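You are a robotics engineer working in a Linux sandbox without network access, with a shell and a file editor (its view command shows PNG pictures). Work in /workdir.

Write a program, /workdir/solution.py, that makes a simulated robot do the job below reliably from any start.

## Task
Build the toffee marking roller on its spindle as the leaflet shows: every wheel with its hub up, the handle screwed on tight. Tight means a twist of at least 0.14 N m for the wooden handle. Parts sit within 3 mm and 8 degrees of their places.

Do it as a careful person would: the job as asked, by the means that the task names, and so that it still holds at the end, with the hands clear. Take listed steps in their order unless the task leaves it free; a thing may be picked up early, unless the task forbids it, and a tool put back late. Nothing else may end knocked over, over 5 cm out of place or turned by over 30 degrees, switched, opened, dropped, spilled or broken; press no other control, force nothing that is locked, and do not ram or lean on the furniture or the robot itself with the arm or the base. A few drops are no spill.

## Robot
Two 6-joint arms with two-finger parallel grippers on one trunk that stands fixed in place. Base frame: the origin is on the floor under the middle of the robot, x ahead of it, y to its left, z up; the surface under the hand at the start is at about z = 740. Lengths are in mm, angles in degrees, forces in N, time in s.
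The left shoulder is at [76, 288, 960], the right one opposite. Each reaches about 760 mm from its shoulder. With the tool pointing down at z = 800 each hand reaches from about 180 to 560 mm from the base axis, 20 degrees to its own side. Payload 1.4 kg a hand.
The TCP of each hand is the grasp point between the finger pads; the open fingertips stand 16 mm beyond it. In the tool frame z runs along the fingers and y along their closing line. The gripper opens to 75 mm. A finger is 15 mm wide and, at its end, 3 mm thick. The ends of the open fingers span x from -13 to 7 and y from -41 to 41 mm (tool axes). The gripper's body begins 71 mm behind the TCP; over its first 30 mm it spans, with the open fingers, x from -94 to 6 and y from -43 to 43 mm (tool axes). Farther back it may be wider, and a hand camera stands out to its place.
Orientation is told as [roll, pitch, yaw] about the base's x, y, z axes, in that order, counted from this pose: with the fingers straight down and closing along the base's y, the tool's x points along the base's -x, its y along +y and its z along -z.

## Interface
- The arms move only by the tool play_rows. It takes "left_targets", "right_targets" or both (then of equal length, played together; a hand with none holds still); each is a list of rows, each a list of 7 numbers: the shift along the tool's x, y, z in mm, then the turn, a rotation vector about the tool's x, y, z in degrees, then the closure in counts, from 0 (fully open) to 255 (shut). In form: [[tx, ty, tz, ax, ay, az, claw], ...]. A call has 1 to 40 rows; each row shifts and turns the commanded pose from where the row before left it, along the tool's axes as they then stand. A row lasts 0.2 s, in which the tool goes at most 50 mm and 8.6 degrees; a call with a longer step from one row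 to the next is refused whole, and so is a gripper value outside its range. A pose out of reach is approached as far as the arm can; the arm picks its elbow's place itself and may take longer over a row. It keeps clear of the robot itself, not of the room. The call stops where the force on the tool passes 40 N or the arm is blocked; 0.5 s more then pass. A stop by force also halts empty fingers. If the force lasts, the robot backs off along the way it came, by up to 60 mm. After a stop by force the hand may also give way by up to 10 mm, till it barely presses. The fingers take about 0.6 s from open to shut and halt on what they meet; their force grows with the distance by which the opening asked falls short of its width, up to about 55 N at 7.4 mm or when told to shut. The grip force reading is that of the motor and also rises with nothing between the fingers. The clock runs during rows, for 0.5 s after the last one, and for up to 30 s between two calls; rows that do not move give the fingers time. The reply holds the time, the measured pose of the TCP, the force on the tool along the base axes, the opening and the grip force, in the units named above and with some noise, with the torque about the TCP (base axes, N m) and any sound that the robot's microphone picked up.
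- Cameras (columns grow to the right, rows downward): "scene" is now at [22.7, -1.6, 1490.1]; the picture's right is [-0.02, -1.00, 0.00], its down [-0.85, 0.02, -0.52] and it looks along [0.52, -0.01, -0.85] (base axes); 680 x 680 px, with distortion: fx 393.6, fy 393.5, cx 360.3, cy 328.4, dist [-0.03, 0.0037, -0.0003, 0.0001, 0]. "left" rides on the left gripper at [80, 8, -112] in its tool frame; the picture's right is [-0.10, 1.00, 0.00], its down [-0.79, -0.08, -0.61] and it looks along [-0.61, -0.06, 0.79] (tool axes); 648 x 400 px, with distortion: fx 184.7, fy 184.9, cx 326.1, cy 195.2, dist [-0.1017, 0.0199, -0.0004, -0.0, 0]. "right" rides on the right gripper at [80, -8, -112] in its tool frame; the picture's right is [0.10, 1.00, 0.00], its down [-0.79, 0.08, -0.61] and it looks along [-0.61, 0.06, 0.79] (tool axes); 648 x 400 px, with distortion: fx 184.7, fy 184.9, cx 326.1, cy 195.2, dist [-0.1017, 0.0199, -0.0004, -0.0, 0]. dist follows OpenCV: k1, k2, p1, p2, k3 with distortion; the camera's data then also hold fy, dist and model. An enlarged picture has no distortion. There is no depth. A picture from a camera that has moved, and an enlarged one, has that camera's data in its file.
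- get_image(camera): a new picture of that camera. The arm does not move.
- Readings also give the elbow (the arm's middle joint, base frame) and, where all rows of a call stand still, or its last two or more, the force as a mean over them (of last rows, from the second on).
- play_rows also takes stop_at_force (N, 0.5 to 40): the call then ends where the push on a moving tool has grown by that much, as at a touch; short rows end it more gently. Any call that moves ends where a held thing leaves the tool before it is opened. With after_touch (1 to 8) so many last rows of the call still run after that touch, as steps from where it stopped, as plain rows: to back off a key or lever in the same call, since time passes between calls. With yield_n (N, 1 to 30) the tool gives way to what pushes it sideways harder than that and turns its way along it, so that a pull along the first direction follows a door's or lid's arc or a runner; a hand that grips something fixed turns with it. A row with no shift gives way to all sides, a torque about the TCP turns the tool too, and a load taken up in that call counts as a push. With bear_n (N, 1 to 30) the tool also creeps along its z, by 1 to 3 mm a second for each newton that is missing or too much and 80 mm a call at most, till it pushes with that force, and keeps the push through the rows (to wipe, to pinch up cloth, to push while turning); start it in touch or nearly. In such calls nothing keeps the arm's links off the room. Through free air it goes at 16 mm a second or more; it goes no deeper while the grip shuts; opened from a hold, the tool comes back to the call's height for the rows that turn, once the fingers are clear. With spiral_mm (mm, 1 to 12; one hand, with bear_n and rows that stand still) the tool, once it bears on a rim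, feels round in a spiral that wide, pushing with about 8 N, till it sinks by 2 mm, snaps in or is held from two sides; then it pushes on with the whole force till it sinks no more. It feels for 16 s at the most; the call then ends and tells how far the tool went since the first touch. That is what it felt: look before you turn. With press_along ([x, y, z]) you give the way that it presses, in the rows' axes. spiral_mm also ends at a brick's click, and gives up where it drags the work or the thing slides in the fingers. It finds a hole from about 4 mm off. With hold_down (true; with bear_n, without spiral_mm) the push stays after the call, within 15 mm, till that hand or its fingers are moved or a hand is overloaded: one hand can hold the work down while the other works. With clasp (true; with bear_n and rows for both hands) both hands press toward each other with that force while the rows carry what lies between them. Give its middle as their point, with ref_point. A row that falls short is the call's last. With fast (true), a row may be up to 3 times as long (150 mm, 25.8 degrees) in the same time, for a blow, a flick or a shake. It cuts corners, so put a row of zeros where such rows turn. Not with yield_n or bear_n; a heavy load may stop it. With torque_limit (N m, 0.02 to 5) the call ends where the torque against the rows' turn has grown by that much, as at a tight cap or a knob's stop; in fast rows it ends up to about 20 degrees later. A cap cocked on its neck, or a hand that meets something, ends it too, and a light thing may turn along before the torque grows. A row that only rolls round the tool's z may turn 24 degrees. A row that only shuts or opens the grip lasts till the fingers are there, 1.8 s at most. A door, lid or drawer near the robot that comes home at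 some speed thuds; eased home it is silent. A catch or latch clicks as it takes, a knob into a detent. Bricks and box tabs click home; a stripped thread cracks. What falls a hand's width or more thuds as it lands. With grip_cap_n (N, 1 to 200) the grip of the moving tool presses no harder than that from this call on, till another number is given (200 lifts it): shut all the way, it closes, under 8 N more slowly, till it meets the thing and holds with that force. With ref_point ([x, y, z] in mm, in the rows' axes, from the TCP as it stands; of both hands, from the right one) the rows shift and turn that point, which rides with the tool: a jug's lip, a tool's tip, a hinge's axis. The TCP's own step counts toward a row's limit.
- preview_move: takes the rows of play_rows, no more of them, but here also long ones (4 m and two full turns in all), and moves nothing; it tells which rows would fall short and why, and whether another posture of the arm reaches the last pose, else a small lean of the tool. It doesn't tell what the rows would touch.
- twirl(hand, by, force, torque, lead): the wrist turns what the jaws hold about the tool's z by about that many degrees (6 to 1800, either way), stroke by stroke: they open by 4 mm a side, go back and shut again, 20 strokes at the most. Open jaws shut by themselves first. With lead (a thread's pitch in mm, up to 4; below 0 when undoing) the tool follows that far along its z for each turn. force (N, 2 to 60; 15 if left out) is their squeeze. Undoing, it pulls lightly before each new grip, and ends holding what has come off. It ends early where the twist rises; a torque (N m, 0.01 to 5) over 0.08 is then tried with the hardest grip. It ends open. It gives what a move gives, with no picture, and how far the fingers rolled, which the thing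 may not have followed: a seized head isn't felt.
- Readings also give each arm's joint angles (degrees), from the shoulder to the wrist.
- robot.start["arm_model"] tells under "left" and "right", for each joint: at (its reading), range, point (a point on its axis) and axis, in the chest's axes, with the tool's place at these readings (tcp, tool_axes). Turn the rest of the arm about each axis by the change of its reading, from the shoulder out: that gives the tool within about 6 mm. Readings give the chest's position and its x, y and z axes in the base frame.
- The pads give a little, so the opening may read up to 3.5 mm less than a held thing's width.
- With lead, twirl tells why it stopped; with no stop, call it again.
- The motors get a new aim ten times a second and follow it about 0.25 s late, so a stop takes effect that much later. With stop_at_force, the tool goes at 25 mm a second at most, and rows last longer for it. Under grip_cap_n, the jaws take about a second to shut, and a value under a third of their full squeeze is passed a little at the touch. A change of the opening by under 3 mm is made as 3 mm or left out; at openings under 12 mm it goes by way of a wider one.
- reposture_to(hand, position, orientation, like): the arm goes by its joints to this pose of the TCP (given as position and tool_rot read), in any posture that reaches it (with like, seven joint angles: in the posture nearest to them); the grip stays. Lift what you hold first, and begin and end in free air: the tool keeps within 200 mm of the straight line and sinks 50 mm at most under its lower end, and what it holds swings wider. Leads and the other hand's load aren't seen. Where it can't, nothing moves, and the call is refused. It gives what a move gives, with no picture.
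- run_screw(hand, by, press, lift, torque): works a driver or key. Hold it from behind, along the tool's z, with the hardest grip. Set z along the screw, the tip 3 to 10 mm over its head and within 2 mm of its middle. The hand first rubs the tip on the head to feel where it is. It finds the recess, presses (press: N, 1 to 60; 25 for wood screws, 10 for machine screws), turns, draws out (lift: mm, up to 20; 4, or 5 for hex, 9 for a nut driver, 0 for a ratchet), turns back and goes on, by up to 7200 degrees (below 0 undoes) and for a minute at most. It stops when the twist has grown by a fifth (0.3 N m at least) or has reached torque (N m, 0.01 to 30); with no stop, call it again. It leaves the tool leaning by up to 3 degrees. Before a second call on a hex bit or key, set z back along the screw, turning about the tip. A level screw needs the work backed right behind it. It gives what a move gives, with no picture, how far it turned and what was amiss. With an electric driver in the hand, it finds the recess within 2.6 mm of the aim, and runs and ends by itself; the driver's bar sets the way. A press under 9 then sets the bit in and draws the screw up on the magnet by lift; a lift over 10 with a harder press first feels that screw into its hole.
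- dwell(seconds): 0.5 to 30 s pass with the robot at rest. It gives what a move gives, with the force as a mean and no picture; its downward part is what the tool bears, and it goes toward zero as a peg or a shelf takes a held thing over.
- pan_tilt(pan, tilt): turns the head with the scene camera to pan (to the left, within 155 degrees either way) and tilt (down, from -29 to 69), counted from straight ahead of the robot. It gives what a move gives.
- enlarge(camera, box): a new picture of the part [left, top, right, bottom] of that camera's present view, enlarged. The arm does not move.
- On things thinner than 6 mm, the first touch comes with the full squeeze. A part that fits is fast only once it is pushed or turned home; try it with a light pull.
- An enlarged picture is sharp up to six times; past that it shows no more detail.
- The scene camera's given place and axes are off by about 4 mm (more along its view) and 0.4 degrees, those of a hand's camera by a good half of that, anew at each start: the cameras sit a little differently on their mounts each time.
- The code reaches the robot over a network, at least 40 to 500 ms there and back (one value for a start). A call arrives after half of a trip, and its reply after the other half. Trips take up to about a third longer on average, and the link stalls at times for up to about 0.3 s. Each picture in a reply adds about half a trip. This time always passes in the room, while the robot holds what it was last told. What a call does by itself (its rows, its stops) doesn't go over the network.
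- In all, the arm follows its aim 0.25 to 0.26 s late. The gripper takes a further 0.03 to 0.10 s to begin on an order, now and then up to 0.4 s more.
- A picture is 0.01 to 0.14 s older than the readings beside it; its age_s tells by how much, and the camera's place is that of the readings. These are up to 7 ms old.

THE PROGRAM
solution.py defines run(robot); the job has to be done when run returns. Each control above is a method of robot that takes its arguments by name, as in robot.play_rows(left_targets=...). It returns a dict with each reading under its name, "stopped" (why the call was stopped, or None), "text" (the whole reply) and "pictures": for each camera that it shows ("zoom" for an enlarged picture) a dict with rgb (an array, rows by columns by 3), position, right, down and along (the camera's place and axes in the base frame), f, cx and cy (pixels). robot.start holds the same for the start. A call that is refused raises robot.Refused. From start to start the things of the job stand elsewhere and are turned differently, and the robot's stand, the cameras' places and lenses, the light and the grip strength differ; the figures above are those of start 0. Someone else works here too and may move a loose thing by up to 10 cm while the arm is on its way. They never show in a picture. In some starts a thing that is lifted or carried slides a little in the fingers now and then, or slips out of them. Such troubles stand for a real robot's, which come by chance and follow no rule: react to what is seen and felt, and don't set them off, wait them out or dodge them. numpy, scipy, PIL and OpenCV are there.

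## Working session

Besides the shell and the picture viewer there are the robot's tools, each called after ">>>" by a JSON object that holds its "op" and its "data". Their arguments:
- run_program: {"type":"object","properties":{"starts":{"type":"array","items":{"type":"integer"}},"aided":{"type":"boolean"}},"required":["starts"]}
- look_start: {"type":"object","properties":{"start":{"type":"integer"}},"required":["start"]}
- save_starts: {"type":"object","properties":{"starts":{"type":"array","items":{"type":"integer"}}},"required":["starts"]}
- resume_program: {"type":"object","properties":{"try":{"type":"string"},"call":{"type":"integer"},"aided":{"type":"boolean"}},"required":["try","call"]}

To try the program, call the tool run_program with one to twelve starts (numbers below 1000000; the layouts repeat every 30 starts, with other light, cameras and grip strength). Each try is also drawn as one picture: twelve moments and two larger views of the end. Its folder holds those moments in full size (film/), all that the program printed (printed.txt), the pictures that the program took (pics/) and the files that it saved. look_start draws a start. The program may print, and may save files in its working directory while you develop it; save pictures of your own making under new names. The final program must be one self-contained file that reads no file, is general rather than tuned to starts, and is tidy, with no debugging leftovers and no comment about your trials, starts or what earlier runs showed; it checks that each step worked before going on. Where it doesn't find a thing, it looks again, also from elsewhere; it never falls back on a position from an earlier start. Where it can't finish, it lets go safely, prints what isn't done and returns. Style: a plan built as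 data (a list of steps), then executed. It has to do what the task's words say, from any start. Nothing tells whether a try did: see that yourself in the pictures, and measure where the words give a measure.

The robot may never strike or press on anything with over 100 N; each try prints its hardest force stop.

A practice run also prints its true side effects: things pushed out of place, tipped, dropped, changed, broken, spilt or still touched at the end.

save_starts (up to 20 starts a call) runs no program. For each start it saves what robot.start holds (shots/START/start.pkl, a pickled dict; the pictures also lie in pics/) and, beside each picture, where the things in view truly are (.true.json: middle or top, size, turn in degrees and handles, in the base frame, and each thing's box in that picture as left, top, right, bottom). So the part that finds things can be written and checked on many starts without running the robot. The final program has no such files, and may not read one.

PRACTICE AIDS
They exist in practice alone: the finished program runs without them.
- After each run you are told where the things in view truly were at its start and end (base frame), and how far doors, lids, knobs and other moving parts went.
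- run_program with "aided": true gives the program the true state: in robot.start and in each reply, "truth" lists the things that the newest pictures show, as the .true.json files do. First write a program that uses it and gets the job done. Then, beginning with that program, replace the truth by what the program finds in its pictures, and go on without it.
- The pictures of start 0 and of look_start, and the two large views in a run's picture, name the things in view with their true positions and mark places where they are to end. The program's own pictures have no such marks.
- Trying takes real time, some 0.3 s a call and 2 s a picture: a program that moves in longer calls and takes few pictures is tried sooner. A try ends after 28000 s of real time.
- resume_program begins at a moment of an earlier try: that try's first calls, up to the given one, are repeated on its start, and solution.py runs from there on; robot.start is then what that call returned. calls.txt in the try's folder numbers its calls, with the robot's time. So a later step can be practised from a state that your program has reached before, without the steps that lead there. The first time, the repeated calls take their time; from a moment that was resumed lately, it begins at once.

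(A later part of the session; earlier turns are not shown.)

```bash
cd /workdir; cat src/e_finding* src/g_bench*
```

```text
# ---------------------------------------------------------------------------------------------
# Finding things in a picture
# ---------------------------------------------------------------------------------------------


@dataclass(eq=False)
class Find:
    """A part seen at a place on the table; yaw is None where it stands upright."""
    kind: str
    place: np.ndarray
    yaw: object
    score: float

    @property
    def pose(self):
        return resting_pose(self.kind, self.place, self.yaw)


def sample(image, pixels):
    return cv2.remap(image.astype(np.float32), pixels.astype(np.float32), None, cv2.INTER_LINEAR)


def best_places(grid, scores, count, apart):
    for _ in range(count):
        place = grid[peak(scores)]
        scores = scores * (norm(grid - place, axis=2) > apart)
        yield place


def guess_stand(view):
    """Places of dark blocks with bright table to both of their sides, the likeliest first."""
    grid = grid_around(np.array([520, 0, TABLE]), 300, 340, 4)
    grey = sample(cv2.blur(view.rgb.mean(2), (3, 3)), view.project(grid + 16 * UP))
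    beside = cv2.blur(grey, (5, 15))
    scores = np.minimum(beside[:, :-40], beside[:, 40:]) / (cv2.blur(grey, (15, 15))[:, 20:-20] + 5)
    return best_places(grid[:, 20:-20], scores, 3, 60)


def fit_stand(view, grid, screens=()):
    """Fits the stand near a grid's points, allowing for a camera that is a little off: score and pose."""
    origin = grid[peak(sweep(view, STAND, EYE, grid, screens))]

    def place(values):
        return turn(values[3:]), origin + values[:3]

    fit = fit_outline([view], STAND, place, (6, 6, 4, 1, 1, 3), screens=screens, reaches=(8, 6, 4, 3, 2, 2))
    return fit.score, place(fit.values)


def side_grid(view, origin, reach_across, reach_up, step):
    """Points on an upright grid that faces the view."""
    return origin + grid_around(0, reach_across, reach_up, step) @ side_axes(view, origin).T


def side_axes(view, point):
    """Columns: level across the line of sight to a point, up, and level along that line."""
    return rot_z(heading(point - view.position))[:, [1, 2, 0]]


def fit_from_side(view, shape, axes, origin, reach_across, reach_up, screens):
    """Fits an upright thing; the values are its shifts across and up, and its lean to the side."""
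    frame, grid = side_axes(view, origin), side_grid(view, origin, reach_across, reach_up, 1.5 / view.scale(origin))
    scores = sweep(view, shape, axes, grid, screens) - 0.004 * norm(grid - origin, axis=2)
    shift = (grid[peak(scores)] - origin) @ frame

    def place(values):
        return turn(-values[2] * frame[:, 2]) @ axes, origin + frame[:, :2] @ values[:2]

    return fit_outline([view], shape, place, (reach_across, reach_up + 0.3, 3), (*shift[:2], 0), screens)


def find_rod(view, tip, doubt, screens):
    """How far to the side of a guess, which may be off by doubt, the top of the rod is seen; and the score of that.

    Steel shows little outline, so the ripple of the thread counts too; it is strongest at both flanks.
    """
    patch = side_grid(view, tip - 10 * UP, 16, 8, 0.2)
    pixels, heights = view.project(patch), patch[0, :, 2]
    grey = sample(view.rgb.mean(2), pixels)
    weights = sample(~view.cover(screens), pixels) * np.hanning(len(heights) + 8)[4:-4] + 1e-3
    ripple = abs((grey - cv2.blur(grey, (15, 1))) * weights @ np.exp(2j * np.pi * heights / PITCH)) / weights.sum(1)
    shifts = np.linspace(-8, 8, 81)
    inside, flanks = abs(shifts) < 5.1, abs(abs(shifts) - 4.7) < 0.35
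    kernel = inside / inside.sum() + flanks / flanks.sum() - 2.0 * ~inside / (~inside).sum()
    line, sight = side_grid(view, tip, 8, 0, 0.2), side_axes(view, tip)[:, 2]
    edges = np.max([sweep(view, UPPER_ROD, turn(lean * sight), line, screens)[:, 0] for lean in (-0.6, 0, 0.6)], axis=0)
    scores = edges + 0.3 * np.convolve(np.log10(ripple + 0.4), kernel, "valid") - 0.1 * (shifts / doubt) ** 2
    return shifts[scores.argmax()], scores.max()


def sweep_leaflet(view, shape, grid, yaws):
    """The place and yaw at which the leaflet fits best."""
    scores = np.array([sweep(view, shape, rot_z(yaw) @ LEAFLET_LEAN, grid) for yaw in yaws])
    best = peak(scores)
    return grid[best[1:]], yaws[best[0]]


def spacers_shown(view, axes, origin):
    """The colours of the spacers that the leaflet's steps add, or None where one is not clear."""
    masks, colours = colour_masks(view.rgb), []
    for ys, zs in PANELS[2::2]:
        y, z = np.meshgrid(np.arange(ys[0] - 10, ys[1]), np.arange(zs[1] - 45, zs[1] + 5))
        pixels = view.project(np.dstack([0 * y, y, z]) @ axes.T + origin)
        (less, _), (more, colour) = sorted((sample(masks[kind], pixels).sum(), kind) for kind in ("red", "blue"))
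        if more < 60 + 3 * less:
            return None
        colours.append(colour)
    return colours


def fit_part(view, kind, guess, yaws, reach, screens):
    """The best fit of a part near a place on the table, starting from each of some yaws."""
    grid = grid_around(guess, reach, reach, max(reach / 20, 1.5 / view.scale(guess)))
    scores = []
    for yaw in yaws:
        axes, foot = resting_pose(kind, np.zeros(3), yaw)
        scores.append(sweep(view, SHAPES[kind], axes, grid + foot, screens))
    best = peak(np.array(scores))

    def find(values, score=0.0):
        yaw = yaws[best[0]]
        return Find(kind, grid[best[1:]] + (*values[:2], 0), yaw if yaw is None else yaw + values[2], score)

    fit = fit_outline([view], SHAPES[kind], lambda values: find(values).pose, (10, 10, 10), screens=screens)
    return find(fit.values, fit.score if fit.seen > 0.2 else 0.0)


def refit_part(view, find, screens):
    """Fits a part that is about where expected; its height is left free, as the camera's is not exact."""
    shape = SHAPES[find.kind]

    def moved(values, score=0.0):
        return Find(find.kind, find.place + values[:3], find.yaw if find.yaw is None else find.yaw + values[3], score)

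    axes, foot = find.pose
    spots = [locate(view, shape, axes, foot, reach, screens).values for reach in (9, 18)]
    fits = [fit_outline([view], shape, lambda values: moved(values).pose, (6, 6, 4, 5),
                        [*(spot - foot + farther * (spot - view.position)), 0], screens, (8, 6, 4, 3, 2, 2))
            for spot in spots for farther in (0, -0.035, 0.035)]
    fit = max(fits, key=lambda fit: fit.score - 0.004 * norm(fit.values[:3]))
    return moved(fit.values, fit.score if fit.seen > 0.2 else 0.0)


def colour_share(view, masks, hidden, find):
    """How much of a found part shows its own colours."""
    body, *others = (view.cover([screen]) for screen in SHAPES[find.kind].screens(*find.pose, 0)[::-1])
    if find.kind == "collar":
        return 1 - np.any(list(masks.values()), axis=0)[body].mean()
    patches = [(masks[find.kind], body & ~hidden)] + [(masks["wheel"], other & ~body & ~hidden) for other in others]
    return min([mask[patch].mean() for mask, patch in patches if patch.sum() > 0.04 * body.sum()] or [0.0])


def filled(mask):
    mask = cv2.morphologyEx(mask.astype(np.uint8), cv2.MORPH_CLOSE, np.ones((3, 3)))
    return cv2.drawContours(mask, cv2.findContours(mask, cv2.RETR_EXTERNAL, cv2.CHAIN_APPROX_NONE)[0], -1, 1, -1) > 0


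def looks_right(view, find, screens):
    masks = {kind: filled(mask) for kind, mask in colour_masks(view.rgb).items()}
    return find.score > 0.3 and find.score + 0.4 * colour_share(view, masks, view.cover(screens), find) > 0.6


def long_ways(view, mask, place):
    """Both headings along the stretch of a mask around a place."""
    spots = view.at_height(np.argwhere(mask)[:, ::-1], TABLE + 14)[:, :2]
    spots = spots[norm(spots - place[:2], axis=1) < 60]
    along = heading(np.linalg.eigh(np.cov(spots.T))[1][:, 1])
    return along, along + 180


def coloured_parts(view, on_table, screens):
    """Wheels, spacers and the handle: patches of their colours that their outlines fit."""
    masks = {kind: filled(mask) for kind, mask in colour_masks(view.rgb).items()}
    hidden, finds = view.cover(screens), []
    for kind in ("handle", "wheel", "red", "blue"):
        open_patches = masks[kind] & ~hidden
        for _ in range(14):
            depth = cv2.distanceTransform(open_patches.astype(np.uint8), cv2.DIST_L2, 3)
            pixel = peak(depth)[::-1]
            guess = view.at_height(pixel, TABLE + 10) - 10 * UP
            if depth.max() < max(2, 2.5 * view.scale(guess)):
                break
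            tries = []
            if on_table(guess) and kind == "handle":
                tries = [fit_part(view, kind, guess, way + np.arange(-18, 19, 6), 36, screens)
                         for way in long_ways(view, open_patches, guess)]
            elif on_table(guess):
                tries = [fit_part(view, kind, guess, [None], RADIUS[kind], screens)]
                if kind != "wheel" and tries[0].score < 0.7:
                    lying = fit_part(view, kind, guess, np.arange(0, 180, 12), RADIUS[kind], screens)
                    tries.append(replace(lying, score=lying.score - 0.08))
            tries = [find for find in tries if find.score > 0.25 and colour_share(view, masks, hidden, find) > 0.65]
            open_patches &= norm(np.indices(depth.shape).T - pixel, axis=2).T > 2 * depth.max()
            if tries:
                finds.append(max(tries, key=lambda find: find.score))
                screens = [*screens, *SHAPES[kind].screens(*finds[-1].pose, 2)]
                hidden = view.cover(screens)
                open_patches &= ~hidden
    return finds


def grey_parts(view, on_table, screens, middle, reach):
    """The collar: its outline is tried all over the table."""
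    grid = grid_around(middle, reach, reach, 2.5)
    pixels = view.project(grid + 5 * UP)
    hidden = view.cover(screens)
    scores = sweep(view, SHAPES["collar"], EYE, grid) * on_table(grid) * (sample(~hidden, pixels) > 0.5)
    masks, finds = colour_masks(view.rgb), []
    for guess in best_places(grid, scores, 6, 20):
        find = fit_part(view, "collar", guess, [None], 4, screens)
        if find.score > 0.45 and colour_share(view, masks, hidden, find) > 0.8:
            finds.append(find)
    return sorted(finds, key=lambda find: -find.score)[:1]
# ---------------------------------------------------------------------------------------------
# What is known of the bench, and how it is kept up to date
# ---------------------------------------------------------------------------------------------

STOCK = {"wheel": 5, "red": 2, "blue": 2, "collar": 1, "handle": 1}
FURNITURE = np.array([  # keep-out boxes around the table, from the foot of the stand
    ((-325, 455, -800), (900, 2000, 1800)), ((-390, 490, -800), (0, 560, 1800)),
    ((60, -2000, -800), (900, -470, 190)), ((470, -2000, -800), (3000, 2000, 1800)),
    ((-35, -35, 0), (35, 35, 59)), ((-13, -58, 0), (13, 58, 8))])


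@dataclass(eq=False)
class Part:
    """A loose part; the estimate keeps its place under its name. Yaw is None where it stands upright."""
    name: str
    kind: str
    yaw: object

    @property
    def middle(self):
        axes, foot = resting_pose(self.kind, np.zeros(3), self.yaw)
        return foot + axes[:, 2] * HEIGHT[self.kind] / 2


def corners(centre, half):
    return centre + np.array(list(itertools.product((-1, 1), repeat=3))) * half


class Bench:
    def __init__(self, link, estimate):
        self.link, self.estimate = link, estimate
        self.lenses = {camera: View(camera, picture) for camera, picture in link.reading["pictures"].items()}
        self.parts, self.stack, self.leaflet, self.serial = [], [], None, itertools.count()

    @property
    def stand(self):
        return self.estimate.place("spindle")

    @property
    def tip(self):
        return self.estimate.place("spindle", TIP)

    @property
    def seat(self):
        """Height above the table at which the next part comes to rest."""
        return FLANGE + sum(HEIGHT[kind] for kind in self.stack)

    def place(self, part):
        return self.estimate.place(part.name)

    def pose(self, part):
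        return resting_pose(part.kind, self.place(part), part.yaw)

    def on_table(self, points, border=0):
        offset = points[..., :2] - self.stand[:2]
        return ((offset > TABLE_TOP[0] + border) & (offset < TABLE_TOP[1] - border)).all(-1)

    def missing(self):
        """The kinds of which fewer are known than the job needs."""
        known = [part.kind for part in self.parts] + self.stack
        return [kind for kind, count in STOCK.items() if known.count(kind) < count]

    def stack_screens(self, grow):
        seats = np.cumsum([FLANGE] + [HEIGHT[kind] for kind in self.stack])
        return [screen for kind, seat in zip(self.stack, seats)
                for screen in SHAPES[kind].screens(EYE, self.stand + seat * UP, grow)]

    def fixed_screens(self, grow=3.0):
        return STAND.screens(EYE, self.stand, grow) + self.stack_screens(grow) + SHEET.screens(*self.leaflet, grow)

    def part_screens(self, skip=None):
        return [screen for part in self.parts if part is not skip
                for screen in SHAPES[part.kind].screens(*self.pose(part), 2.0)]

    def in_sight(self, part, hand, tool):
        """The share of a part that the stand and its stack do not hide from a hand's camera at a tool pose."""
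        axes, foot = self.pose(part)
        points, eye = SHAPES[part.kind].points[::5] @ axes.T + foot, tool[0] + tool[1] @ self.estimate.mounts[hand][0]
        return 1 - np.any([solid.hides(points - origin, eye - origin, grow) for solid, _, origin, grow
                           in STAND.screens(EYE, self.stand, 2) + self.stack_screens(2)], axis=0).mean()

    def room(self, skip=None, table=True, spindle=True):
        """What an arm has to keep clear of."""
        stand, (axes, origin) = self.stand, self.leaflet
        boxes = [*FURNITURE + stand] + table * [np.c_[TABLE_TOP, (-60, 0)] + stand]
        slabs = [(origin + axes @ (50, 0, 150), axes, (55, 215, 158))]
        posts = [(*stand[:2], 17, TABLE + FLANGE)]
        if spindle:
            posts += [(*stand[:2], 6, TABLE + TIP), (*stand[:2], 30 if self.stack else 6, TABLE + self.seat)]
        for part in self.parts:
            radius, height, place = RADIUS[part.kind], HEIGHT[part.kind], self.place(part)
            if part is not skip and part.yaw is None:
                posts.append((*place[:2], radius, TABLE + height))
            elif part is not skip:
                slabs.append((place + part.middle, self.pose(part)[0], (radius, radius, height / 2)))
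        return Room(boxes, posts, slabs)

    def picture(self, camera):
        picture = self.link.call("get_image", camera=camera)["pictures"][camera]
        self.lenses[camera] = View(camera, picture)
        return self.estimate.view(camera, picture)

    def zoom(self, camera, points):
        """An enlarged picture that holds some points."""
        lens = self.lenses[camera]
        if camera in SIDE:
            lens.joints = inverse(camera, *pose_of(self.link.reading, camera))
        self.estimate.correct(lens)
        pixels = lens.project(points)
        low, high = pixels.min(0).clip(0, lens.size), pixels.max(0).clip(0, lens.size)
        size = np.maximum(high - low, lens.size / 5.5)
        low = ((low + high - size) / 2).clip(0, lens.size - size)
        high = low + size
        reply = self.link.call("enlarge", camera=camera, box=[int(value) for value in (*low, *high)])
        return self.estimate.view(camera, reply["pictures"]["zoom"])

    def learn_stand(self, view, axes, origin):
        return self.estimate.learn(view, [
            Sighting("spindle", height * UP, view.project(origin + height * axes[:, 2]),
                     blur * view.scale(origin + height * UP)) for height, blur in ((30, 0.4), (TIP, 0.8))])

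    def find_stand(self):
        for guess in guess_stand(self.picture("scene")):
            view = self.zoom("scene", corners(guess + 140 * UP, (60, 80, 145)))
            score, (axes, origin) = fit_stand(view, grid_around(guess, 36, 30, 1.2))
            if score > 0.5:
                self.estimate.add("spindle", origin[:2], (30, 30))
                self.learn_stand(view, axes, origin)
                return True
        return False

    def read_leaflet(self):
        """Finds the leaflet behind the stand and gives the colours of its spacers, or None."""
        grid = grid_around(self.stand + (220, 0, 0), 90, 300, 6)
        origin, yaw = sweep_leaflet(self.picture("scene"), SHEET, grid, np.arange(-18, 19, 3))
        view = self.zoom("scene", corners(origin + (70, 0, 130), (110, 240, 140)))
        origin, yaw = sweep_leaflet(view, LEAFLET, grid_around(origin, 50, 16, 2), yaw + np.arange(-4, 5))
        self.leaflet = rot_z(yaw) @ LEAFLET_LEAN, origin
        return spacers_shown(view, *self.leaflet)

    def learn_part(self, view, part, place, afresh=False):
        """Takes in where both flanks of a part are seen; a place that does not agree is learnt afresh."""
        if afresh:
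            self.estimate.add(part.name, place[:2], (30, 30))
        flanks = [part.middle + side * side_axes(view, place)[:, 0] for side in (-12, 12)]
        sightings = [Sighting(part.name, flank, view.project(place + flank), 0.6 + 0.25 * view.scale(place))
                     for flank in flanks]
        if not self.estimate.learn(view, sightings) and not afresh:
            self.learn_part(view, part, place, afresh=True)

    def note(self, view, find):
        """The known part that a find is, or else a new one."""
        for part in self.parts:
            if part.kind == find.kind and norm(self.place(part) - find.place) < 7:
                part.yaw = find.yaw
                return part
        part = Part(f"{find.kind} {next(self.serial)}", find.kind, find.yaw)
        self.learn_part(view, part, find.place, afresh=True)
        self.parts.append(part)
        return part

    def scan(self, camera, middle, reach, screens=()):
        """Looks at a square of the table; gives the parts seen, and forgets those that are plainly gone."""
        view = self.zoom(camera, corners(middle, (reach, reach, 0)))
        screens = [*screens, *self.fixed_screens()]
        finds = coloured_parts(view, self.on_table, screens)
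        screens += [screen for find in finds for screen in SHAPES[find.kind].screens(*find.pose, 2)]
        if "collar" not in self.stack:
            finds += grey_parts(view, self.on_table, screens, middle, reach + 20)
        seen = [self.note(view, find) for find in finds]
        for kind, count in STOCK.items():
            unseen = [part for part in self.parts if part.kind == kind and part not in seen]
            unseen.sort(key=lambda part: -SHAPES[kind].outline(view, *self.pose(part), screens)[2])
            excess = sum(part.kind == kind for part in self.parts) + self.stack.count(kind) - count
            self.parts = [part for part in self.parts if part not in unseen[:max(excess, 0)]]
        return seen

    def take_bearings(self, view):
        """Learns from all the coloured parts that a hand's wide picture shows; gives their number."""
        masks = colour_masks(view.rgb)
        patches, options = {kind: blobs(masks[kind]) for kind in ("wheel", "red", "blue")}, []
        for part in self.parts:
            axes, foot = self.pose(part)
            if part.kind in patches and (foot - view.position) @ view.axes[:, 2] > 0.4 * norm(foot - view.position):
                centre, area = centre_and_area(view.project(SHAPES[part.kind].points @ axes.T + foot))
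                bias = view.project(self.place(part) + part.middle) - centre
                options.append([Sighting(part.name, part.middle, spot + bias, 0.5) for spot, size in patches[part.kind]
                                if 0.8 < size / area < 1.35 and norm(spot - centre) < 50])
        return len(self.estimate.learn(view, self.estimate.match(view, options)))
```

```bash
cd /workdir; cat src/h_choosing*; cat dev/x0.py dev/ev.py dev/tr.sh dev/mk.py
```

```text
# ---------------------------------------------------------------------------------------------
# Choosing how to take a part and how to bring it to the spindle
# ---------------------------------------------------------------------------------------------

HOVER = 40.0  # above a grasp, where the move through the room ends
OVER_TIP = 22.0  # the same above the spindle's tip
LOWERING_TILT = 64.0  # keeps the gripper's body off the rod deep down
STROKE = 90.0


@dataclass
class Hold:
    """How a part sits in the fingers: its axes and its foot, in tool axes."""
    kind: str
    axes: np.ndarray
    foot: np.ndarray

    @property
    def tilt(self):
        """The tool's tilt at which the part is upright."""
        return heading(-self.axes[[2, 0], 2])

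    @property
    def balls(self):
        radius, height, up = RADIUS[self.kind], HEIGHT[self.kind], self.axes[:, 2]
        if self.kind == "wheel":
            return np.c_[self.foot + circle(24, 4, 10) @ self.axes.T, np.full(10, 6)]
        return np.array([[*self.foot + up * z, radius] for z in np.arange(min(radius, height / 2), height - 4, 14)])

    def centred(self):
        """The hold once the closing fingers have squared the part and pushed it to their middle."""
        axes = turn(np.degrees(np.cross(self.axes[:, 2], self.axes[:, 2] * (1, 0, 1)))) @ self.axes
        return Hold(self.kind, axes, self.foot * (1, 0, 1))

    def part_pose(self, tool):
        return tool[1] @ self.axes, tool[0] + tool[1] @ self.foot

    def upright(self, foot, azimuth):
        """The tool pose that holds the part upright with its foot at a point."""
        axes = tool_axes(azimuth, self.tilt)
        axes = turn(np.degrees(np.cross(axes @ self.axes[:, 2], UP))) @ axes
        return foot - axes @ self.foot, axes


def hold_at(kind, part_pose, tool):
    return Hold(kind, tool[1].T @ part_pose[0], (part_pose[1] - tool[0]) @ tool[1])


@dataclass
class Grasp:
    """A way to take a resting part, shifted along the azimuth; for a lying part both count from its yaw."""
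    hand: str
    kind: str
    azimuth: float
    tilt: float
    lean: float = 0.0
    along: float = 0.0
    merit: float = 0.0

    @property
    def jaw_gap(self):
        return WIDTH[self.kind] + 13 + abs(self.lean) / 6

    @property
    def pinch(self):
        """The point between the fingertips that comes down at the part's place, in tool axes."""
        return np.array([np.clip(self.tilt / 7, -6, 6), 0, CORNER[2]])

    def pose(self, place, yaw):
        """The tool's pose as low as it goes: fingertips and camera just clear the table and a wheel's disc."""
        axes = rot_z(self.azimuth + (yaw or 0)) @ rot_x(self.lean) @ tool_axes(0, self.tilt)
        tips = np.array([(x, side * self.jaw_gap / 2, CORNER[2]) for x in (-6, 6) for side in (-1, 1)])
        *camera, radius = camera_ball(self.hand)
        height = max((5.5 if self.kind == "wheel" else 2) - ((tips - self.pinch) @ axes[2]).min(),
                     radius + 3 - (camera - self.pinch) @ axes[2])
        return place + rot_z(self.azimuth if yaw is None else yaw) @ (self.along, 0, height) - axes @ self.pinch, axes

    def hold(self, place, yaw):
        return hold_at(self.kind, resting_pose(self.kind, place, yaw), self.pose(place, yaw))

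    def overlap(self, yaw):
        """How far below the part's top the higher fingertip meets it."""
        tcp, axes = self.pose(np.zeros(3), yaw)
        top = HEIGHT[self.kind] if yaw is None else 14
        return top - (tcp + axes @ self.pinch)[2] - abs(axes[2, 1]) * self.jaw_gap / 3


def raised(pose, height):
    return pose[0] + height * UP, pose[1]


def swung(pose, centre, angle):
    """A pose turned about the upright line through a point."""
    return centre + rot_z(angle) @ (pose[0] - centre), rot_z(angle) @ pose[1]


def azimuth_of(pose):
    return heading(pose[1][:, 1]) - 90


def backed_off(pose):
    return pose[0] + rot_z(azimuth_of(pose)) @ (-70, 0, 20), pose[1]


def lowering(start, depth):
    """Tool poses that take a part down the rod from a pose at its tip; it pivots in the fingers on a long way."""
    if depth < 65:
        return [raised(start, -depth)]
    axes = tool_axes(azimuth_of(start), max(LOWERING_TILT, heading(-start[1][2, [2, 0]])))
    level = start[0] + (start[1] - axes) @ CORNER, axes
    return [raised(start, -40), raised(level, -60), raised(level, -depth)]


def clearance(hand, room, tool_balls):
    return lambda q: room.gaps(arm_balls(hand, q, tool_balls)).min()


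def ease(hand, poses, gap, least_gap):
    """How comfortable some poses are for an arm, or None where one of them will not do."""
    margins, gaps = [], []
    for pose in poses:
        q = inverse(hand, *pose)
        margins.append(margin(q))
        if margins[-1] < 6:
            return None
        gaps.append(gap(q))
        if gaps[-1] < least_gap:
            return None
    return min(*margins, 22) + 12 * math.log(min(*gaps, 30) / 30)


def azimuths(hand, point, reach, step=10):
    """Headings of the tool around that of the arm, with what each costs."""
    natural = heading(point - shoulder(hand))
    return [(natural + offset, 0.06 * abs(offset)) for offset in range(-reach, reach + 1, step)]


def climb(merit, low, high, count=4):
    """Local bests of a function within bounds, by a random search."""
    random = np.random.default_rng(0)
    seeds = sorted(((merit(values), tuple(values)) for values in random.uniform(low, high, (3000, len(low)))))
    for best, values in seeds[-count:]:
        for step in random.normal(size=(300, len(low))) * random.uniform(0.005, 0.06, (300, 1)):
            trial = np.clip(values + step * np.subtract(high, low), low, high)
            best, values = max((best, values), (merit(trial), tuple(trial)))
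        yield best, values


class Chooser:
    """Weighs the ways to do the next step on the bench as it is now known."""

    def __init__(self, bench):
        self.bench, self.known = bench, {}
        self.depth = TIP - bench.seat - 8  # below the spindle's tip, where the next part is let go

    def mountings(self, hand, hold):
        """Merit and azimuth of each way to put a held part on the spindle, the best first."""
        tip, ways = self.bench.tip, []
        gap = clearance(hand, self.bench.room(spindle=False), hand_balls(hand, 50))
        for azimuth, cost in azimuths(hand, tip, 70) if 30 < hold.tilt < 105 else []:
            start = hold.upright(tip, azimuth + (STROKE / 2 if hold.kind == "handle" else 0))
            poses = [raised(start, OVER_TIP), start]
            if hold.kind == "handle":
                poses += [swung(raised(start, -12), tip, -STROKE * share) for share in (0, 0.25, 0.5, 0.75, 1)]
                poses.append(backed_off(poses[-3]))
            else:
                poses += lowering(start, self.depth)
                poses.append(backed_off(poses[-1]))
            if (merit := ease(hand, poses, gap, 12)) is not None:
                ways.append((merit - cost, azimuth_of(start)))
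        return sorted(ways, reverse=True)

    def mounting_merit(self, hand, hold):
        key = hand, hold.kind, round(hold.tilt)
            self.known[key] = self.mountings(hand, hold)
        return self.known[key][0][0] if self.known[key] else None

    def direct(self, part, place, yaw):
        """Grasps with which a part could go from a place straight on to the spindle, the best first."""
        if yaw is not None:
            styles = [(tilt, HEIGHT[part.kind] / 12, -0.4 * tilt) for tilt in (0, -20, -30)]
        else:
            styles = [(45, 0, 0), (49, 0, 3), (40, 0, 3)] + [(51, 0, 5)] * (part.kind == "wheel")
        ways, room = [], self.bench.room(skip=part, table=False)
        for hand in SIDE:
            gap = clearance(hand, room, hand_balls(hand, WIDTH[part.kind] + 13))
            headings = azimuths(hand, place, 120, 8) if yaw is None else [(0, 0), (180, 0)]
            crossing = 0.03 * max(0, -SIDE[hand] * place[1] - 100)
            for (tilt, along, cost), (azimuth, turn_cost) in itertools.product(styles, headings):
                grasp = Grasp(hand, part.kind, azimuth, tilt, along=along)
                pose, later = grasp.pose(place, yaw), self.mounting_merit(hand, grasp.hold(place, yaw))
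                if later is not None and (merit := ease(hand, [pose, raised(pose, HOVER)], gap, 9)) is not None:
                    ways.append(replace(grasp, merit=merit + later - cost - turn_cost - crossing))
        return sorted(ways, key=lambda grasp: -grasp.merit)

    def any_grasps(self, parts):
        """Ways (part, grasp) to take one of some parts at all, so as to move it to a better place."""
        return [(part, grasp) for part in parts for hand in SIDE for grasp in self.search_grasps(part, hand)]

    def search_grasps(self, part, hand):
        place, yaw, room = self.bench.place(part), part.yaw, self.bench.room(skip=part, table=False)
        natural = heading(place - shoulder(hand))
        shifts = (-16, 20) if part.kind == "handle" else (0, 0)

        def grasp_of(values):
            azimuth = natural + values[0]
            return Grasp(hand, part.kind, azimuth if yaw is None else 180 * (abs(wrap(azimuth - yaw)) > 90), *values[1:])

        def gap_of(grasp):
            return clearance(hand, room, hand_balls(hand, grasp.jaw_gap))

        def merit(values):
            grasp = grasp_of(values)
            pose = grasp.pose(place, yaw)
            comfort = ease(hand, [pose], lambda q: 3 * np.logaddexp(0, gap_of(grasp)(q) / 3), 0)
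            if comfort is None:
                return -math.inf
            cost = np.dot((0.03, 0.05, 0.5, 0.3), np.abs(np.subtract(values, (0, 30, 0, 0))))
            return comfort - cost - 2 * max(0, 5 - grasp.overlap(yaw)) + 6 * self.bench.in_sight(part, hand, pose)

        for best, values in climb(merit, (-120, -35, -40, shifts[0]), (120, 62, 40, shifts[1])):
            grasp = replace(grasp_of(values), merit=best)
            poses = [raised(grasp.pose(place, yaw), height) for height in (0, HOVER)]
            if grasp.overlap(yaw) > 2 and ease(hand, poses, gap_of(grasp), 2) is not None:
                yield grasp

    def lookout(self, part, grasp):
        """The pose nearest to the one above a grasp from which the hand's camera sees the part, or None."""
        bench, place = self.bench, self.bench.place(part)
        gap = clearance(grasp.hand, bench.room(), hand_balls(grasp.hand, grasp.jaw_gap))
        changes = itertools.product((HOVER, 70, 100, 140), range(-60, 61, 12), (0, 12, 24))
        for height, swing, tilt in sorted(changes, key=lambda change: np.dot((1, 2, 2), np.abs(change))):
            pose = replace(grasp, azimuth=grasp.azimuth + swing, tilt=grasp.tilt + tilt).pose(place, part.yaw)
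            pose = raised(pose, height)
            if bench.in_sight(part, grasp.hand, pose) > 0.85 and ease(grasp.hand, [pose], gap, 10) is not None:
                return pose
        return None

    def setting_down(self, part, grasp, to_mount):
        """A free spot, the part's yaw and the grasp there; if wished, such that it can be mounted from there."""
        bench, hand, ways = self.bench, grasp.hand, []
        room = bench.room(skip=part, table=False)
        gap = clearance(hand, room, hand_balls(hand, 50))
        spots = grid_around(bench.stand, 200, 320, 40).reshape(-1, 3)
        spots = spots[bench.on_table(spots, 55) & (room.gaps(np.c_[spots + 5 * UP, np.full(len(spots), 45)]) > 18)]
        for spot in sorted(spots, key=lambda spot: norm(spot[:2] - (380, 80 * SIDE[hand])))[:50]:
            for azimuth, cost in sorted(azimuths(hand, spot, 100, 20), key=lambda option: option[1]):
                yaw = None if part.yaw is None else azimuth - grasp.azimuth
                there = replace(grasp, azimuth=azimuth if yaw is None else grasp.azimuth)
                pose = there.pose(spot, yaw)
                if (merit := ease(hand, [pose, raised(pose, HOVER)], gap, 18)) is None:
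                    continue
                if onward := self.direct(part, spot, yaw) if to_mount else [grasp]:
                    ways.append((merit - cost + onward[0].merit, spot, yaw, there))
                if yaw is None:
                    break
            if len(ways) >= 6:
                break
        return max(ways, key=lambda way: way[0])[1:] if ways else None

    def vantage(self, hand, target, height, gap, liking):
        """A tool pose whose camera looks at a point from the side and a height above it, or None."""
        ways, offset = [], self.bench.estimate.mounts[hand][0]
        for (azimuth, cost), distance, tilt in itertools.product(azimuths(hand, target, 90), (230, 270, 310), (45, 62)):
            axes = tool_axes(azimuth, tilt)
            pose = target + rot_z(azimuth) @ (-distance, 0, height) - axes @ offset, axes
            if (merit := ease(hand, [pose], gap, 24)) is not None:
                ways.append((merit - cost - 0.05 * distance + liking(azimuth), pose))
        return max(ways, key=lambda way: way[0])[1] if ways else None
import pickle,time as _time,traceback,sys as _sys
np.set_printoptions(precision=1,suppress=True,linewidth=200)
LOG=[];NPIC=[0];TRUTH=[None];_out=open('trace.txt','w');EV=[]
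def T(*a): print(f'[{len(LOG)}]',*a,file=_out,flush=True)
_call=Link.call
def _logged(self,control,**k):
    r=_call(self,control,**k)
    LOG.append((control,k,{a:b for a,b in r.items() if a not in('pictures','text')},list(r.get('pictures',{}))))
    if r.get('pictures'): TRUTH[0]=r.get('truth')
    if r.get('stopped') or 'heard' in r or 'out of reach' in r['text']: T('   !!',control,r.get('stopped'),r.get('heard'),[a for a in r if 'reach' in a])
    return r
Link.call=_logged
def save():
    pickle.dump(LOG,open('log.pkl','wb'));pickle.dump(EV,open('ev.pkl','wb'))
def _wrap(owner,name,after=None,before=None):
    f=owner[name] if isinstance(owner,dict) else getattr(owner,name)
    def g(*a,**k):
        if before: before(*a,**k)
        try: r=f(*a,**k)
        except Trouble as e:
            if not hasattr(e,'told'): e.told=1;T('  TROUBLE in',name,e)
            raise
        if after: after(r,*a,**k)
        return r
    if isinstance(owner,dict): owner[name]=g
    else: setattr(owner,name,g)
def _near(kind,P):
    c=[t for t in TRUTH[0] or [] if kind in t['name'] and 'leaflet' not in t['name']]
    return min(c,key=lambda t:norm(np.array(t['centre'])-P)) if c else None
def _vs(v): return dict(n=len(LOG),camera=v.camera,position=v.position,axes=v.axes)
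def _scr(s): return [(x.points,a,o,g) for x,a,o,g in s]
_G=globals();LAST={}
def _side(r,view,shape,axes,origin,ra,ru,screens,*_):
    nm=[k for k,v in SHAPES.items() if v is shape] or ['rod'];EV.append(('side',_vs(view),nm[0],axes,origin,ra,ru,_scr(screens),r.values,r.score))
    T('      side',view.camera,nm[0],r.values,f'score {r.score:.2f} seen {r.seen:.2f}')
_wrap(_G,'fit_from_side',_side)
_wrap(_G,'find_rod',lambda r,v,tip,d,s:_side(Fit(np.array([r[0],0,0]),r[1],1,0),v,UPPER_ROD,EYE,tip,8,0,s))
def _lr(r,view,find,screens):
    if not r: T('    not right',find.kind,f'{find.score:.2f}')
    EV.append(('look',_vs(view),find.kind,find.place,find.yaw,_scr(screens),find.score));LAST['look']=find
_wrap(_G,'looks_right',_lr)
_wrap(_G,'fit_stand',lambda r,v,g,*a:T('  stand',v.camera,f'{r[0]:.2f}',r[1][1],turn_of(r[1][0])))
_wrap(Bench,'take_bearings',lambda r,*a:T('  bearings',r))
_wrap(Bench,'scan',lambda r,s,cam,*a:T('  scan',cam,[p.name+('' if p.yaw is None else '~') for p in r],'missing',s.missing()))
_wrap(Builder,'learn_fingers',lambda r,s,a:T('  fingers',a.hand,r,s.estimate.get((a.hand,'camera'))))
_wrap(Builder,'look_at',lambda r,s,a,p:T('    look',p.name,f"{LAST['look'].score:.2f}" if 'look' in LAST else 'hidden','fit-pred',LAST['look'].place-LAST['pl'] if 'look' in LAST else '','allow',r,'corner-place',a.point(CORNER)-s.bench.place(p),p.yaw or ''),lambda s,a,p:(LAST.pop('look',0),LAST.update(pl=s.bench.place(p))))
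_wrap(Builder,'pick',lambda r,s,p,g:T('    picked',s.arms[g.hand].opening,s.arms[g.hand].hold.foot,round(s.arms[g.hand].hold.tilt,1)),lambda s,p,g:T('  pick',p.name,s.bench.place(p),g.hand,f'az {g.azimuth:.0f} tilt {g.tilt:.0f} lean {g.lean:.0f} along {g.along:.0f} merit {g.merit:.0f}'))
_wrap(Builder,'set_down',None,lambda s,a,**k:T('  set down',k))
_wrap(Chooser,'setting_down',lambda r,*a:T('    spot',r and r[:2]))
_wrap(Builder,'seen_on_spindle',lambda r,*a,**k:T('    seated',r))
_wrap(Builder,'get_clear',None,lambda s,a:T('  get_clear',a.hand,a.opening,a.tool[0]-s.bench.stand,bool(a.hold)))
def _aim(r,s,a,cams):
    h=LAST['h']=a.hold;ax,foot=h.part_pose(a.tool);t=_near(h.kind,foot);sp=_near('spindle',s.bench.tip)
    T('    aim',r-s.bench.tip,'foot-aim',foot-r,'tilt',round(h.tilt,1),*(('TRUE',np.array(t['centre'])-(*sp['centre'][:2],1010+HEIGHT[h.kind]/2),t['tilt']) if t and sp else()))
_wrap(Builder,'find_aim',_aim)
_wrap(Arm,'settle',lambda r,a,pose,off,*x,**k:T('      settle',r,len(LOG)-LAST['n'],a.point(off)-pose[0]-pose[1]@off,a.link.reading[a.hand+'_ft_force']),lambda *a,**k:LAST.update(n=len(LOG)))
_wrap(Builder,'post_watcher',lambda r,s,a,az:T('    watcher',r,round(az),round(azimuth_of(s.other(a).tool)),s.other(a).tool[0]-s.bench.tip))
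_wrap(Builder,'mount',lambda r,s,k:T('  DONE',k,s.link.reading['time']),lambda s,k:T('MOUNT',k))
_wrap(Arm,'grip',None,lambda a,o,**k:k.get('grip_cap_n')==SCREW_GRIP and 'sc' not in LAST and(LAST.update(sc=1),T('    handle depth',a.point(LAST['h'].foot)[2]-1010)))
for _n in('go','park','engage','slide_on','screw_on','calibrate','fetch','landed','recover','withdraw'): _wrap(Builder,_n)

def attempt(skill,*a):
    try: skill(*a)
    except Exception as e:
        if not isinstance(e,Trouble): T(traceback.format_exc());print('BUG',repr(e))
        else: T('TROUBLE',e);print(f'[{len(LOG)}]',str(e)[:110])
        save();return False
    save();return True
from off import *
_S={}
def scr(L):
    out=[]
    for p,a,o,g in L:
        k=p.tobytes()
        if k not in _S: _S[k]=Solid(p)
        out.append((_S[k],a,o,g))
    return out
_F={}
def picfile(run,n):
    if run not in _F:
        log=pickle.load(open(f'/workdir/runs/{run}/log.pkl','rb'));fs=[f for f in sorted(glob.glob(f'/workdir/runs/{run}/pics/*.png')) if '/000_' not in f]
        _F[run]=dict(zip([i+1 for i,l in enumerate(log) if l[3]],fs))
    return _F[run][n]
def view_of(run,vs):
    v=loadview(picfile(run,vs['n']),vs['camera']);v.position,v.axes=vs['position'],vs['axes'];return v
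def events(run,kind=None): return [e for e in pickle.load(open(f'/workdir/runs/{run}/ev.pkl','rb')) if kind in(None,e[0])]
def side_image(run,e,im=None):
    _,vs,nm,axes,origin,ra,ru,S,val,score=e;v=view_of(run,vs);im=bgr(v) if im is None else im;fr=side_axes(v,origin)
    draw(im,v,SHAPES.get(nm,UPPER_ROD),turn(-val[2]*fr[:,2])@axes,origin+fr[:,:2]@val[:2],scr(S),(0,255,0) if nm!='rod' else(0,0,255),k=1.0001);return im
def look_image(run,e):
    _,vs,kind,place,yaw,S,score=e;v=view_of(run,vs);im=bgr(v);draw(im,v,SHAPES[kind],*resting_pose(kind,place,yaw),scr(S),k=1.0001);return im
def label(im,t):
    cv2.putText(im,t,(5,22),0,.7,(0,255,255),2);return im
def show(run,ns,cols=3,size=(540,333)):
    ims={}
    for e in events(run):
        n=e[1]['n']
        if n in ns: ims[n]=side_image(run,e,ims.get(n)) if e[0]=='side' else look_image(run,e)
    for n in ns:
        if n not in ims: ims[n]=cv2.imread(picfile(run,n))
    montage([label(ims[n],str(n)) for n in ns],cols,'/workdir/pics/m.png',size)
if __name__=='__main__':
    import sys;show(sys.argv[1],list(map(int,sys.argv[2:])))
#!/bin/bash
# tr.sh run from to
awk -v a=$2 -v b=$3 '{n=$1;gsub(/[][]/,"",n); if($1 !~ /^\[[0-9]+\]$/ && p || n+0>=a && n+0<=b) {print;p=1} else p=0}' /workdir/runs/$1/trace.txt | sed 's/  */ /g' | cut -c1-170
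"""usage: mk.py [extra files] -> dev/lib.py (library) and solution.py (library + extras)"""
import sys,glob
src=[open(f).read().rstrip('\n')+'\n' for f in sorted(glob.glob('/workdir/src/[a-z]_*.py'))]
lib='\n\n'.join(src)
open('/workdir/dev/lib.py','w').write(lib)
open('/workdir/solution.py','w').write(lib+''.join('\n\n'+open('/workdir/dev/'+f).read() for f in sys.argv[1:]))
```

```bash
cd /workdir/dev; ./tr.sh 025_start18 680 907 | head -120; ls /workdir/runs/025_start18/pics | wc -l; python3 - <<'E'
import pickle
log=pickle.load(open('/workdir/runs/025_start18/log.pkl','rb'))
print(len(log),sum(1 for l in log if l[3]))
E
```

```text
[687] settle False 15 [1.2 1.1 2.5] [-1.6, 2.7, -0.3]
[688] look handle 14 0.68 fit-pred [-0.6 -1.8 2.4] allow [-0. -2.2 1.7] corner-place [ 0.1 -1.8 5.3] -148.77995972989623
[690] picked 23.4 [46.6 -0. 7.8] 89.4
[695] watcher ['left', 'right'] 8 72 [ -49. -125.5 62.9]
[696] side left handle [ 0.3 0.2 -1.1] score 0.62 seen 0.80
[696] side left collar [4.2 2.9 2.4] score 0.53 seen 1.00
[696] side left rod [0.6 0. 0. ] score 1.09 seen 1.00
[697] side right handle [ 4.2 -2.8 1.4] score 0.56 seen 0.67
[697] side right collar [1.8 1.4 0.8] score 0.59 seen 1.00
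[697] side right rod [0. 0. 0.] score 1.17 seen 1.00
[697] aim [4. 4.6 0. ] foot-aim [-6.6 -3.5 15.4] tilt 88.0 TRUE [-7. -5. 12.] 2
[706] settle True 8 [ 0.3 -0.3 0.9] [-2.4, 2.3, -1.3]
[707] side left handle [ 0.3 0.3 -0.6] score 0.59 seen 0.80
[707] side left collar [4.9 1.7 0.1] score 0.62 seen 1.00
[707] side left rod [-0.2 0. 0. ] score 1.30 seen 1.00
[708] side right handle [ 4.9 -2.5 -0.3] score 0.53 seen 0.67
[708] side right collar [1.9 1.2 0.2] score 0.62 seen 1.00
[708] side right rod [-0.2 0. 0. ] score 1.05 seen 1.00
[708] aim [4.8 4.4 0. ] foot-aim [-0.5 -0.2 7.2] tilt 88.1 TRUE [ 0. -1. 4.] 1
[710] settle True 2 [-0.5 1. 0.5] [-2.8, 2.8, -1.0]
[715] TROUBLE in screw_on the handle did not go onto the rod
[715] TROUBLE the handle did not go onto the rod
[715] get_clear left 23.4 [ -2. 6.9 313.1] True
[716] get_clear right 75.0 [-317.6 -137.9 490.8] False
[717] MOUNT handle
[720] watcher ['left', 'right'] 8 71 [ -50.5 -126. 62.5]
[721] side left handle [ 0.3 -0.9 -0. ] score 0.61 seen 0.79
[721] side left collar [6.2 5.3 0.1] score 0.64 seen 1.00
[721] side left rod [-0.4 0. 0. ] score 1.02 seen 1.00
[722] side right handle [ 3.7 -3.9 1.3] score 0.59 seen 0.66
[722] side right collar [ 2.6 1.8 -0.4] score 0.62 seen 1.00
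[722] side right rod [0. 0. 0.] score 1.21 seen 1.00
[722] aim [3. 5.5 0. ] foot-aim [ 1.5 -1.4 16. ] tilt 87.1 TRUE [ 0. -2. 12.] 2
[726] settle True 3 [0.1 0.7 0.4] [-1.0, 0.7, 0.2]
[727] side left handle [ 0.4 -0.3 0.3] score 0.53 seen 0.77
[727] side left collar [5.2 1.8 0.2] score 0.62 seen 1.00
[727] side left rod [-0.2 0. 0. ] score 1.27 seen 1.00
[728] side right handle [ 3.4 -1.1 0.5] score 0.52 seen 0.66
[728] side right collar [2.3 1.9 0.2] score 0.62 seen 1.00
[728] side right rod [0. 0. 0.] score 1.04 seen 1.00
[728] aim [2.6 4.6 0. ] foot-aim [0.4 1.6 6.1] tilt 86.8 TRUE [0. 1. 4.] 1
[732] settle True 4 [ 0.8 0.7 -0.4] [1.0, -0.8, -1.0]
[733] side left handle [-0.3 0.2 0.6] score 0.57 seen 0.76
[733] side left collar [3.9 2. 0.4] score 0.64 seen 1.00
[733] side left rod [0.6 0. 0. ] score 1.28 seen 1.00
[734] side right handle [ 3.8 -0.9 0.1] score 0.54 seen 0.66
[734] side right collar [ 2.4 1.8 -0.1] score 0.58 seen 1.00
[734] side right rod [-0.2 0. 0. ] score 0.96 seen 1.00
[734] aim [3.2 4.8 0. ] foot-aim [0.2 0.1 5.8] tilt 86.9 TRUE [0. 0. 3.] 1
[737] settle True 3 [-0.6 0.2 -0.8] [-0.8, -0.2, 1.3]
[739] handle depth -6.770287677782221
[840] side left handle [4.3 5.1 0. ] score 0.62 seen 1.00
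[840] seated False
[840] TROUBLE in screw_on the handle is not seen down on the collar
[840] TROUBLE the handle is not seen down on the collar
[840] get_clear left 54.9 [-76.3 24.6 344.6] False
[841] get_clear right 75.0 [-318.4 -140.2 492.9] False
[842] MOUNT handle
[846] side left handle [ 3.8 -2.1 0.3] score 0.50 seen 1.00
[846] seated True
[861] side left handle [3.7 5. 0.1] score 0.55 seen 0.95
[861] seated False
[861] TROUBLE in screw_on the handle is not seen down on the collar
[861] TROUBLE the handle is not seen down on the collar
[861] get_clear left 54.9 [-63.5 30.8 329.4] False
[862] get_clear right 75.0 [-318. -141.2 492.2] False
[863] MOUNT handle
[867] side left handle [ 3.7 -2.3 0.3] score 0.51 seen 1.00
[867] seated True
[876] side left handle [3.6 5.1 0.2] score 0.54 seen 0.95
[876] seated False
[876] TROUBLE in screw_on the handle is not seen down on the collar
[876] TROUBLE the handle is not seen down on the collar
[876] get_clear left 54.9 [-63.6 32.2 328.7] False
[877] get_clear right 75.0 [-318.3 -141.5 491.5] False
[878] MOUNT handle
[882] side left handle [ 3.7 -2.1 0.3] score 0.51 seen 1.00
[882] seated True
[891] side left handle [3.9 5.2 0.1] score 0.55 seen 0.95
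[891] seated False
[891] TROUBLE in screw_on the handle is not seen down on the collar
[891] TROUBLE the handle is not seen down on the collar
[891] get_clear left 54.9 [-63.9 31.2 331. ] False
[892] get_clear right 75.0 [-318.3 -141.6 491.3] False
[893] MOUNT handle
[897] side left handle [ 5.3 -2.2 -0.6] score 0.47 seen 0.96
[897] seated True
[906] side left handle [3.9 4.9 0.1] score 0.56 seen 0.95
[906] seated True
[906] DONE handle 1574.7
310
907 152
```

```bash
cd /workdir/dev; python3 ev.py 025_start18 840 846 861 906 && for r in /workdir/runs/02[2-5]_start*; do echo -n "$(basename $r): "; grep -B1 "seated" $r/trace.txt | grep "side .* handle" | sed 's/  */ /g' | tr '\n' ';'; echo; done | cut -c1-150
```

```text
022_start18: 
023_start1: [648] side right handle [-1.1 1.8 0.1] score 0.43 seen 0.95;
023_start11: [667] side right handle [-1.2 1.2 0.2] score 0.52 seen 1.00;
023_start14: [667] side right handle [-4.7 2.3 0.7] score 0.38 seen 1.00;
023_start17: [665] side right handle [-0.5 1.2 0.4] score 0.45 seen 1.00;
023_start18: 
023_start23: [664] side right handle [-2.4 1.9 0.5] score 0.40 seen 0.95;
023_start25: 
023_start26: [651] side right handle [-1.9 0.9 -0.5] score 0.54 seen 0.94;
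023_start28: 
023_start29: 
023_start7: [713] side right handle [0.3 1.4 0.7] score 0.37 seen 0.95;
023_start8: 
024_start18: 
024_start28: 
024_start48: 
024_start8: 
025_start0: [630] side right handle [-0. 0.9 0.2] score 0.47 seen 1.00;
025_start15: [691] side left handle [3.2 2.1 0.1] score 0.70 seen 1.00;
025_start18: [840] side left handle [4.3 5.1 0. ] score 0.62 seen 1.00;[846] side left handle [ 3.8 -2.1 0.3] score 0.50 seen 1.00;[861] side left han
025_start19: [656] side right handle [-2. -0.4 -0.2] score 0.43 seen 0.94;
025_start20: [669] side right handle [-2.5 3.4 0.1] score 0.44 seen 0.95;
025_start21: [677] side right handle [-2.3 0.2 0.1] score 0.44 seen 1.00;
025_start22: [743] side left handle [ 1.4 1.6 -0.8] score 0.41 seen 1.00;
025_start25: [744] side left handle [ 6.1 2.9 -0.2] score 0.62 seen 0.93;
025_start27: [714] side left handle [3.4 2.8 0.2] score 0.57 seen 1.00;
025_start28: [709] side right handle [0.4 2.4 0.5] score 0.43 seen 0.94;
025_start29: [692] side left handle [ 3.8 1.9 -0.1] score 0.58 seen 0.95;
025_start8: [703] side right handle [-3.1 1. 0.3] score 0.45 seen 0.94;grep: /workdir/runs/022_start18/trace.txt: No such file or directory
```

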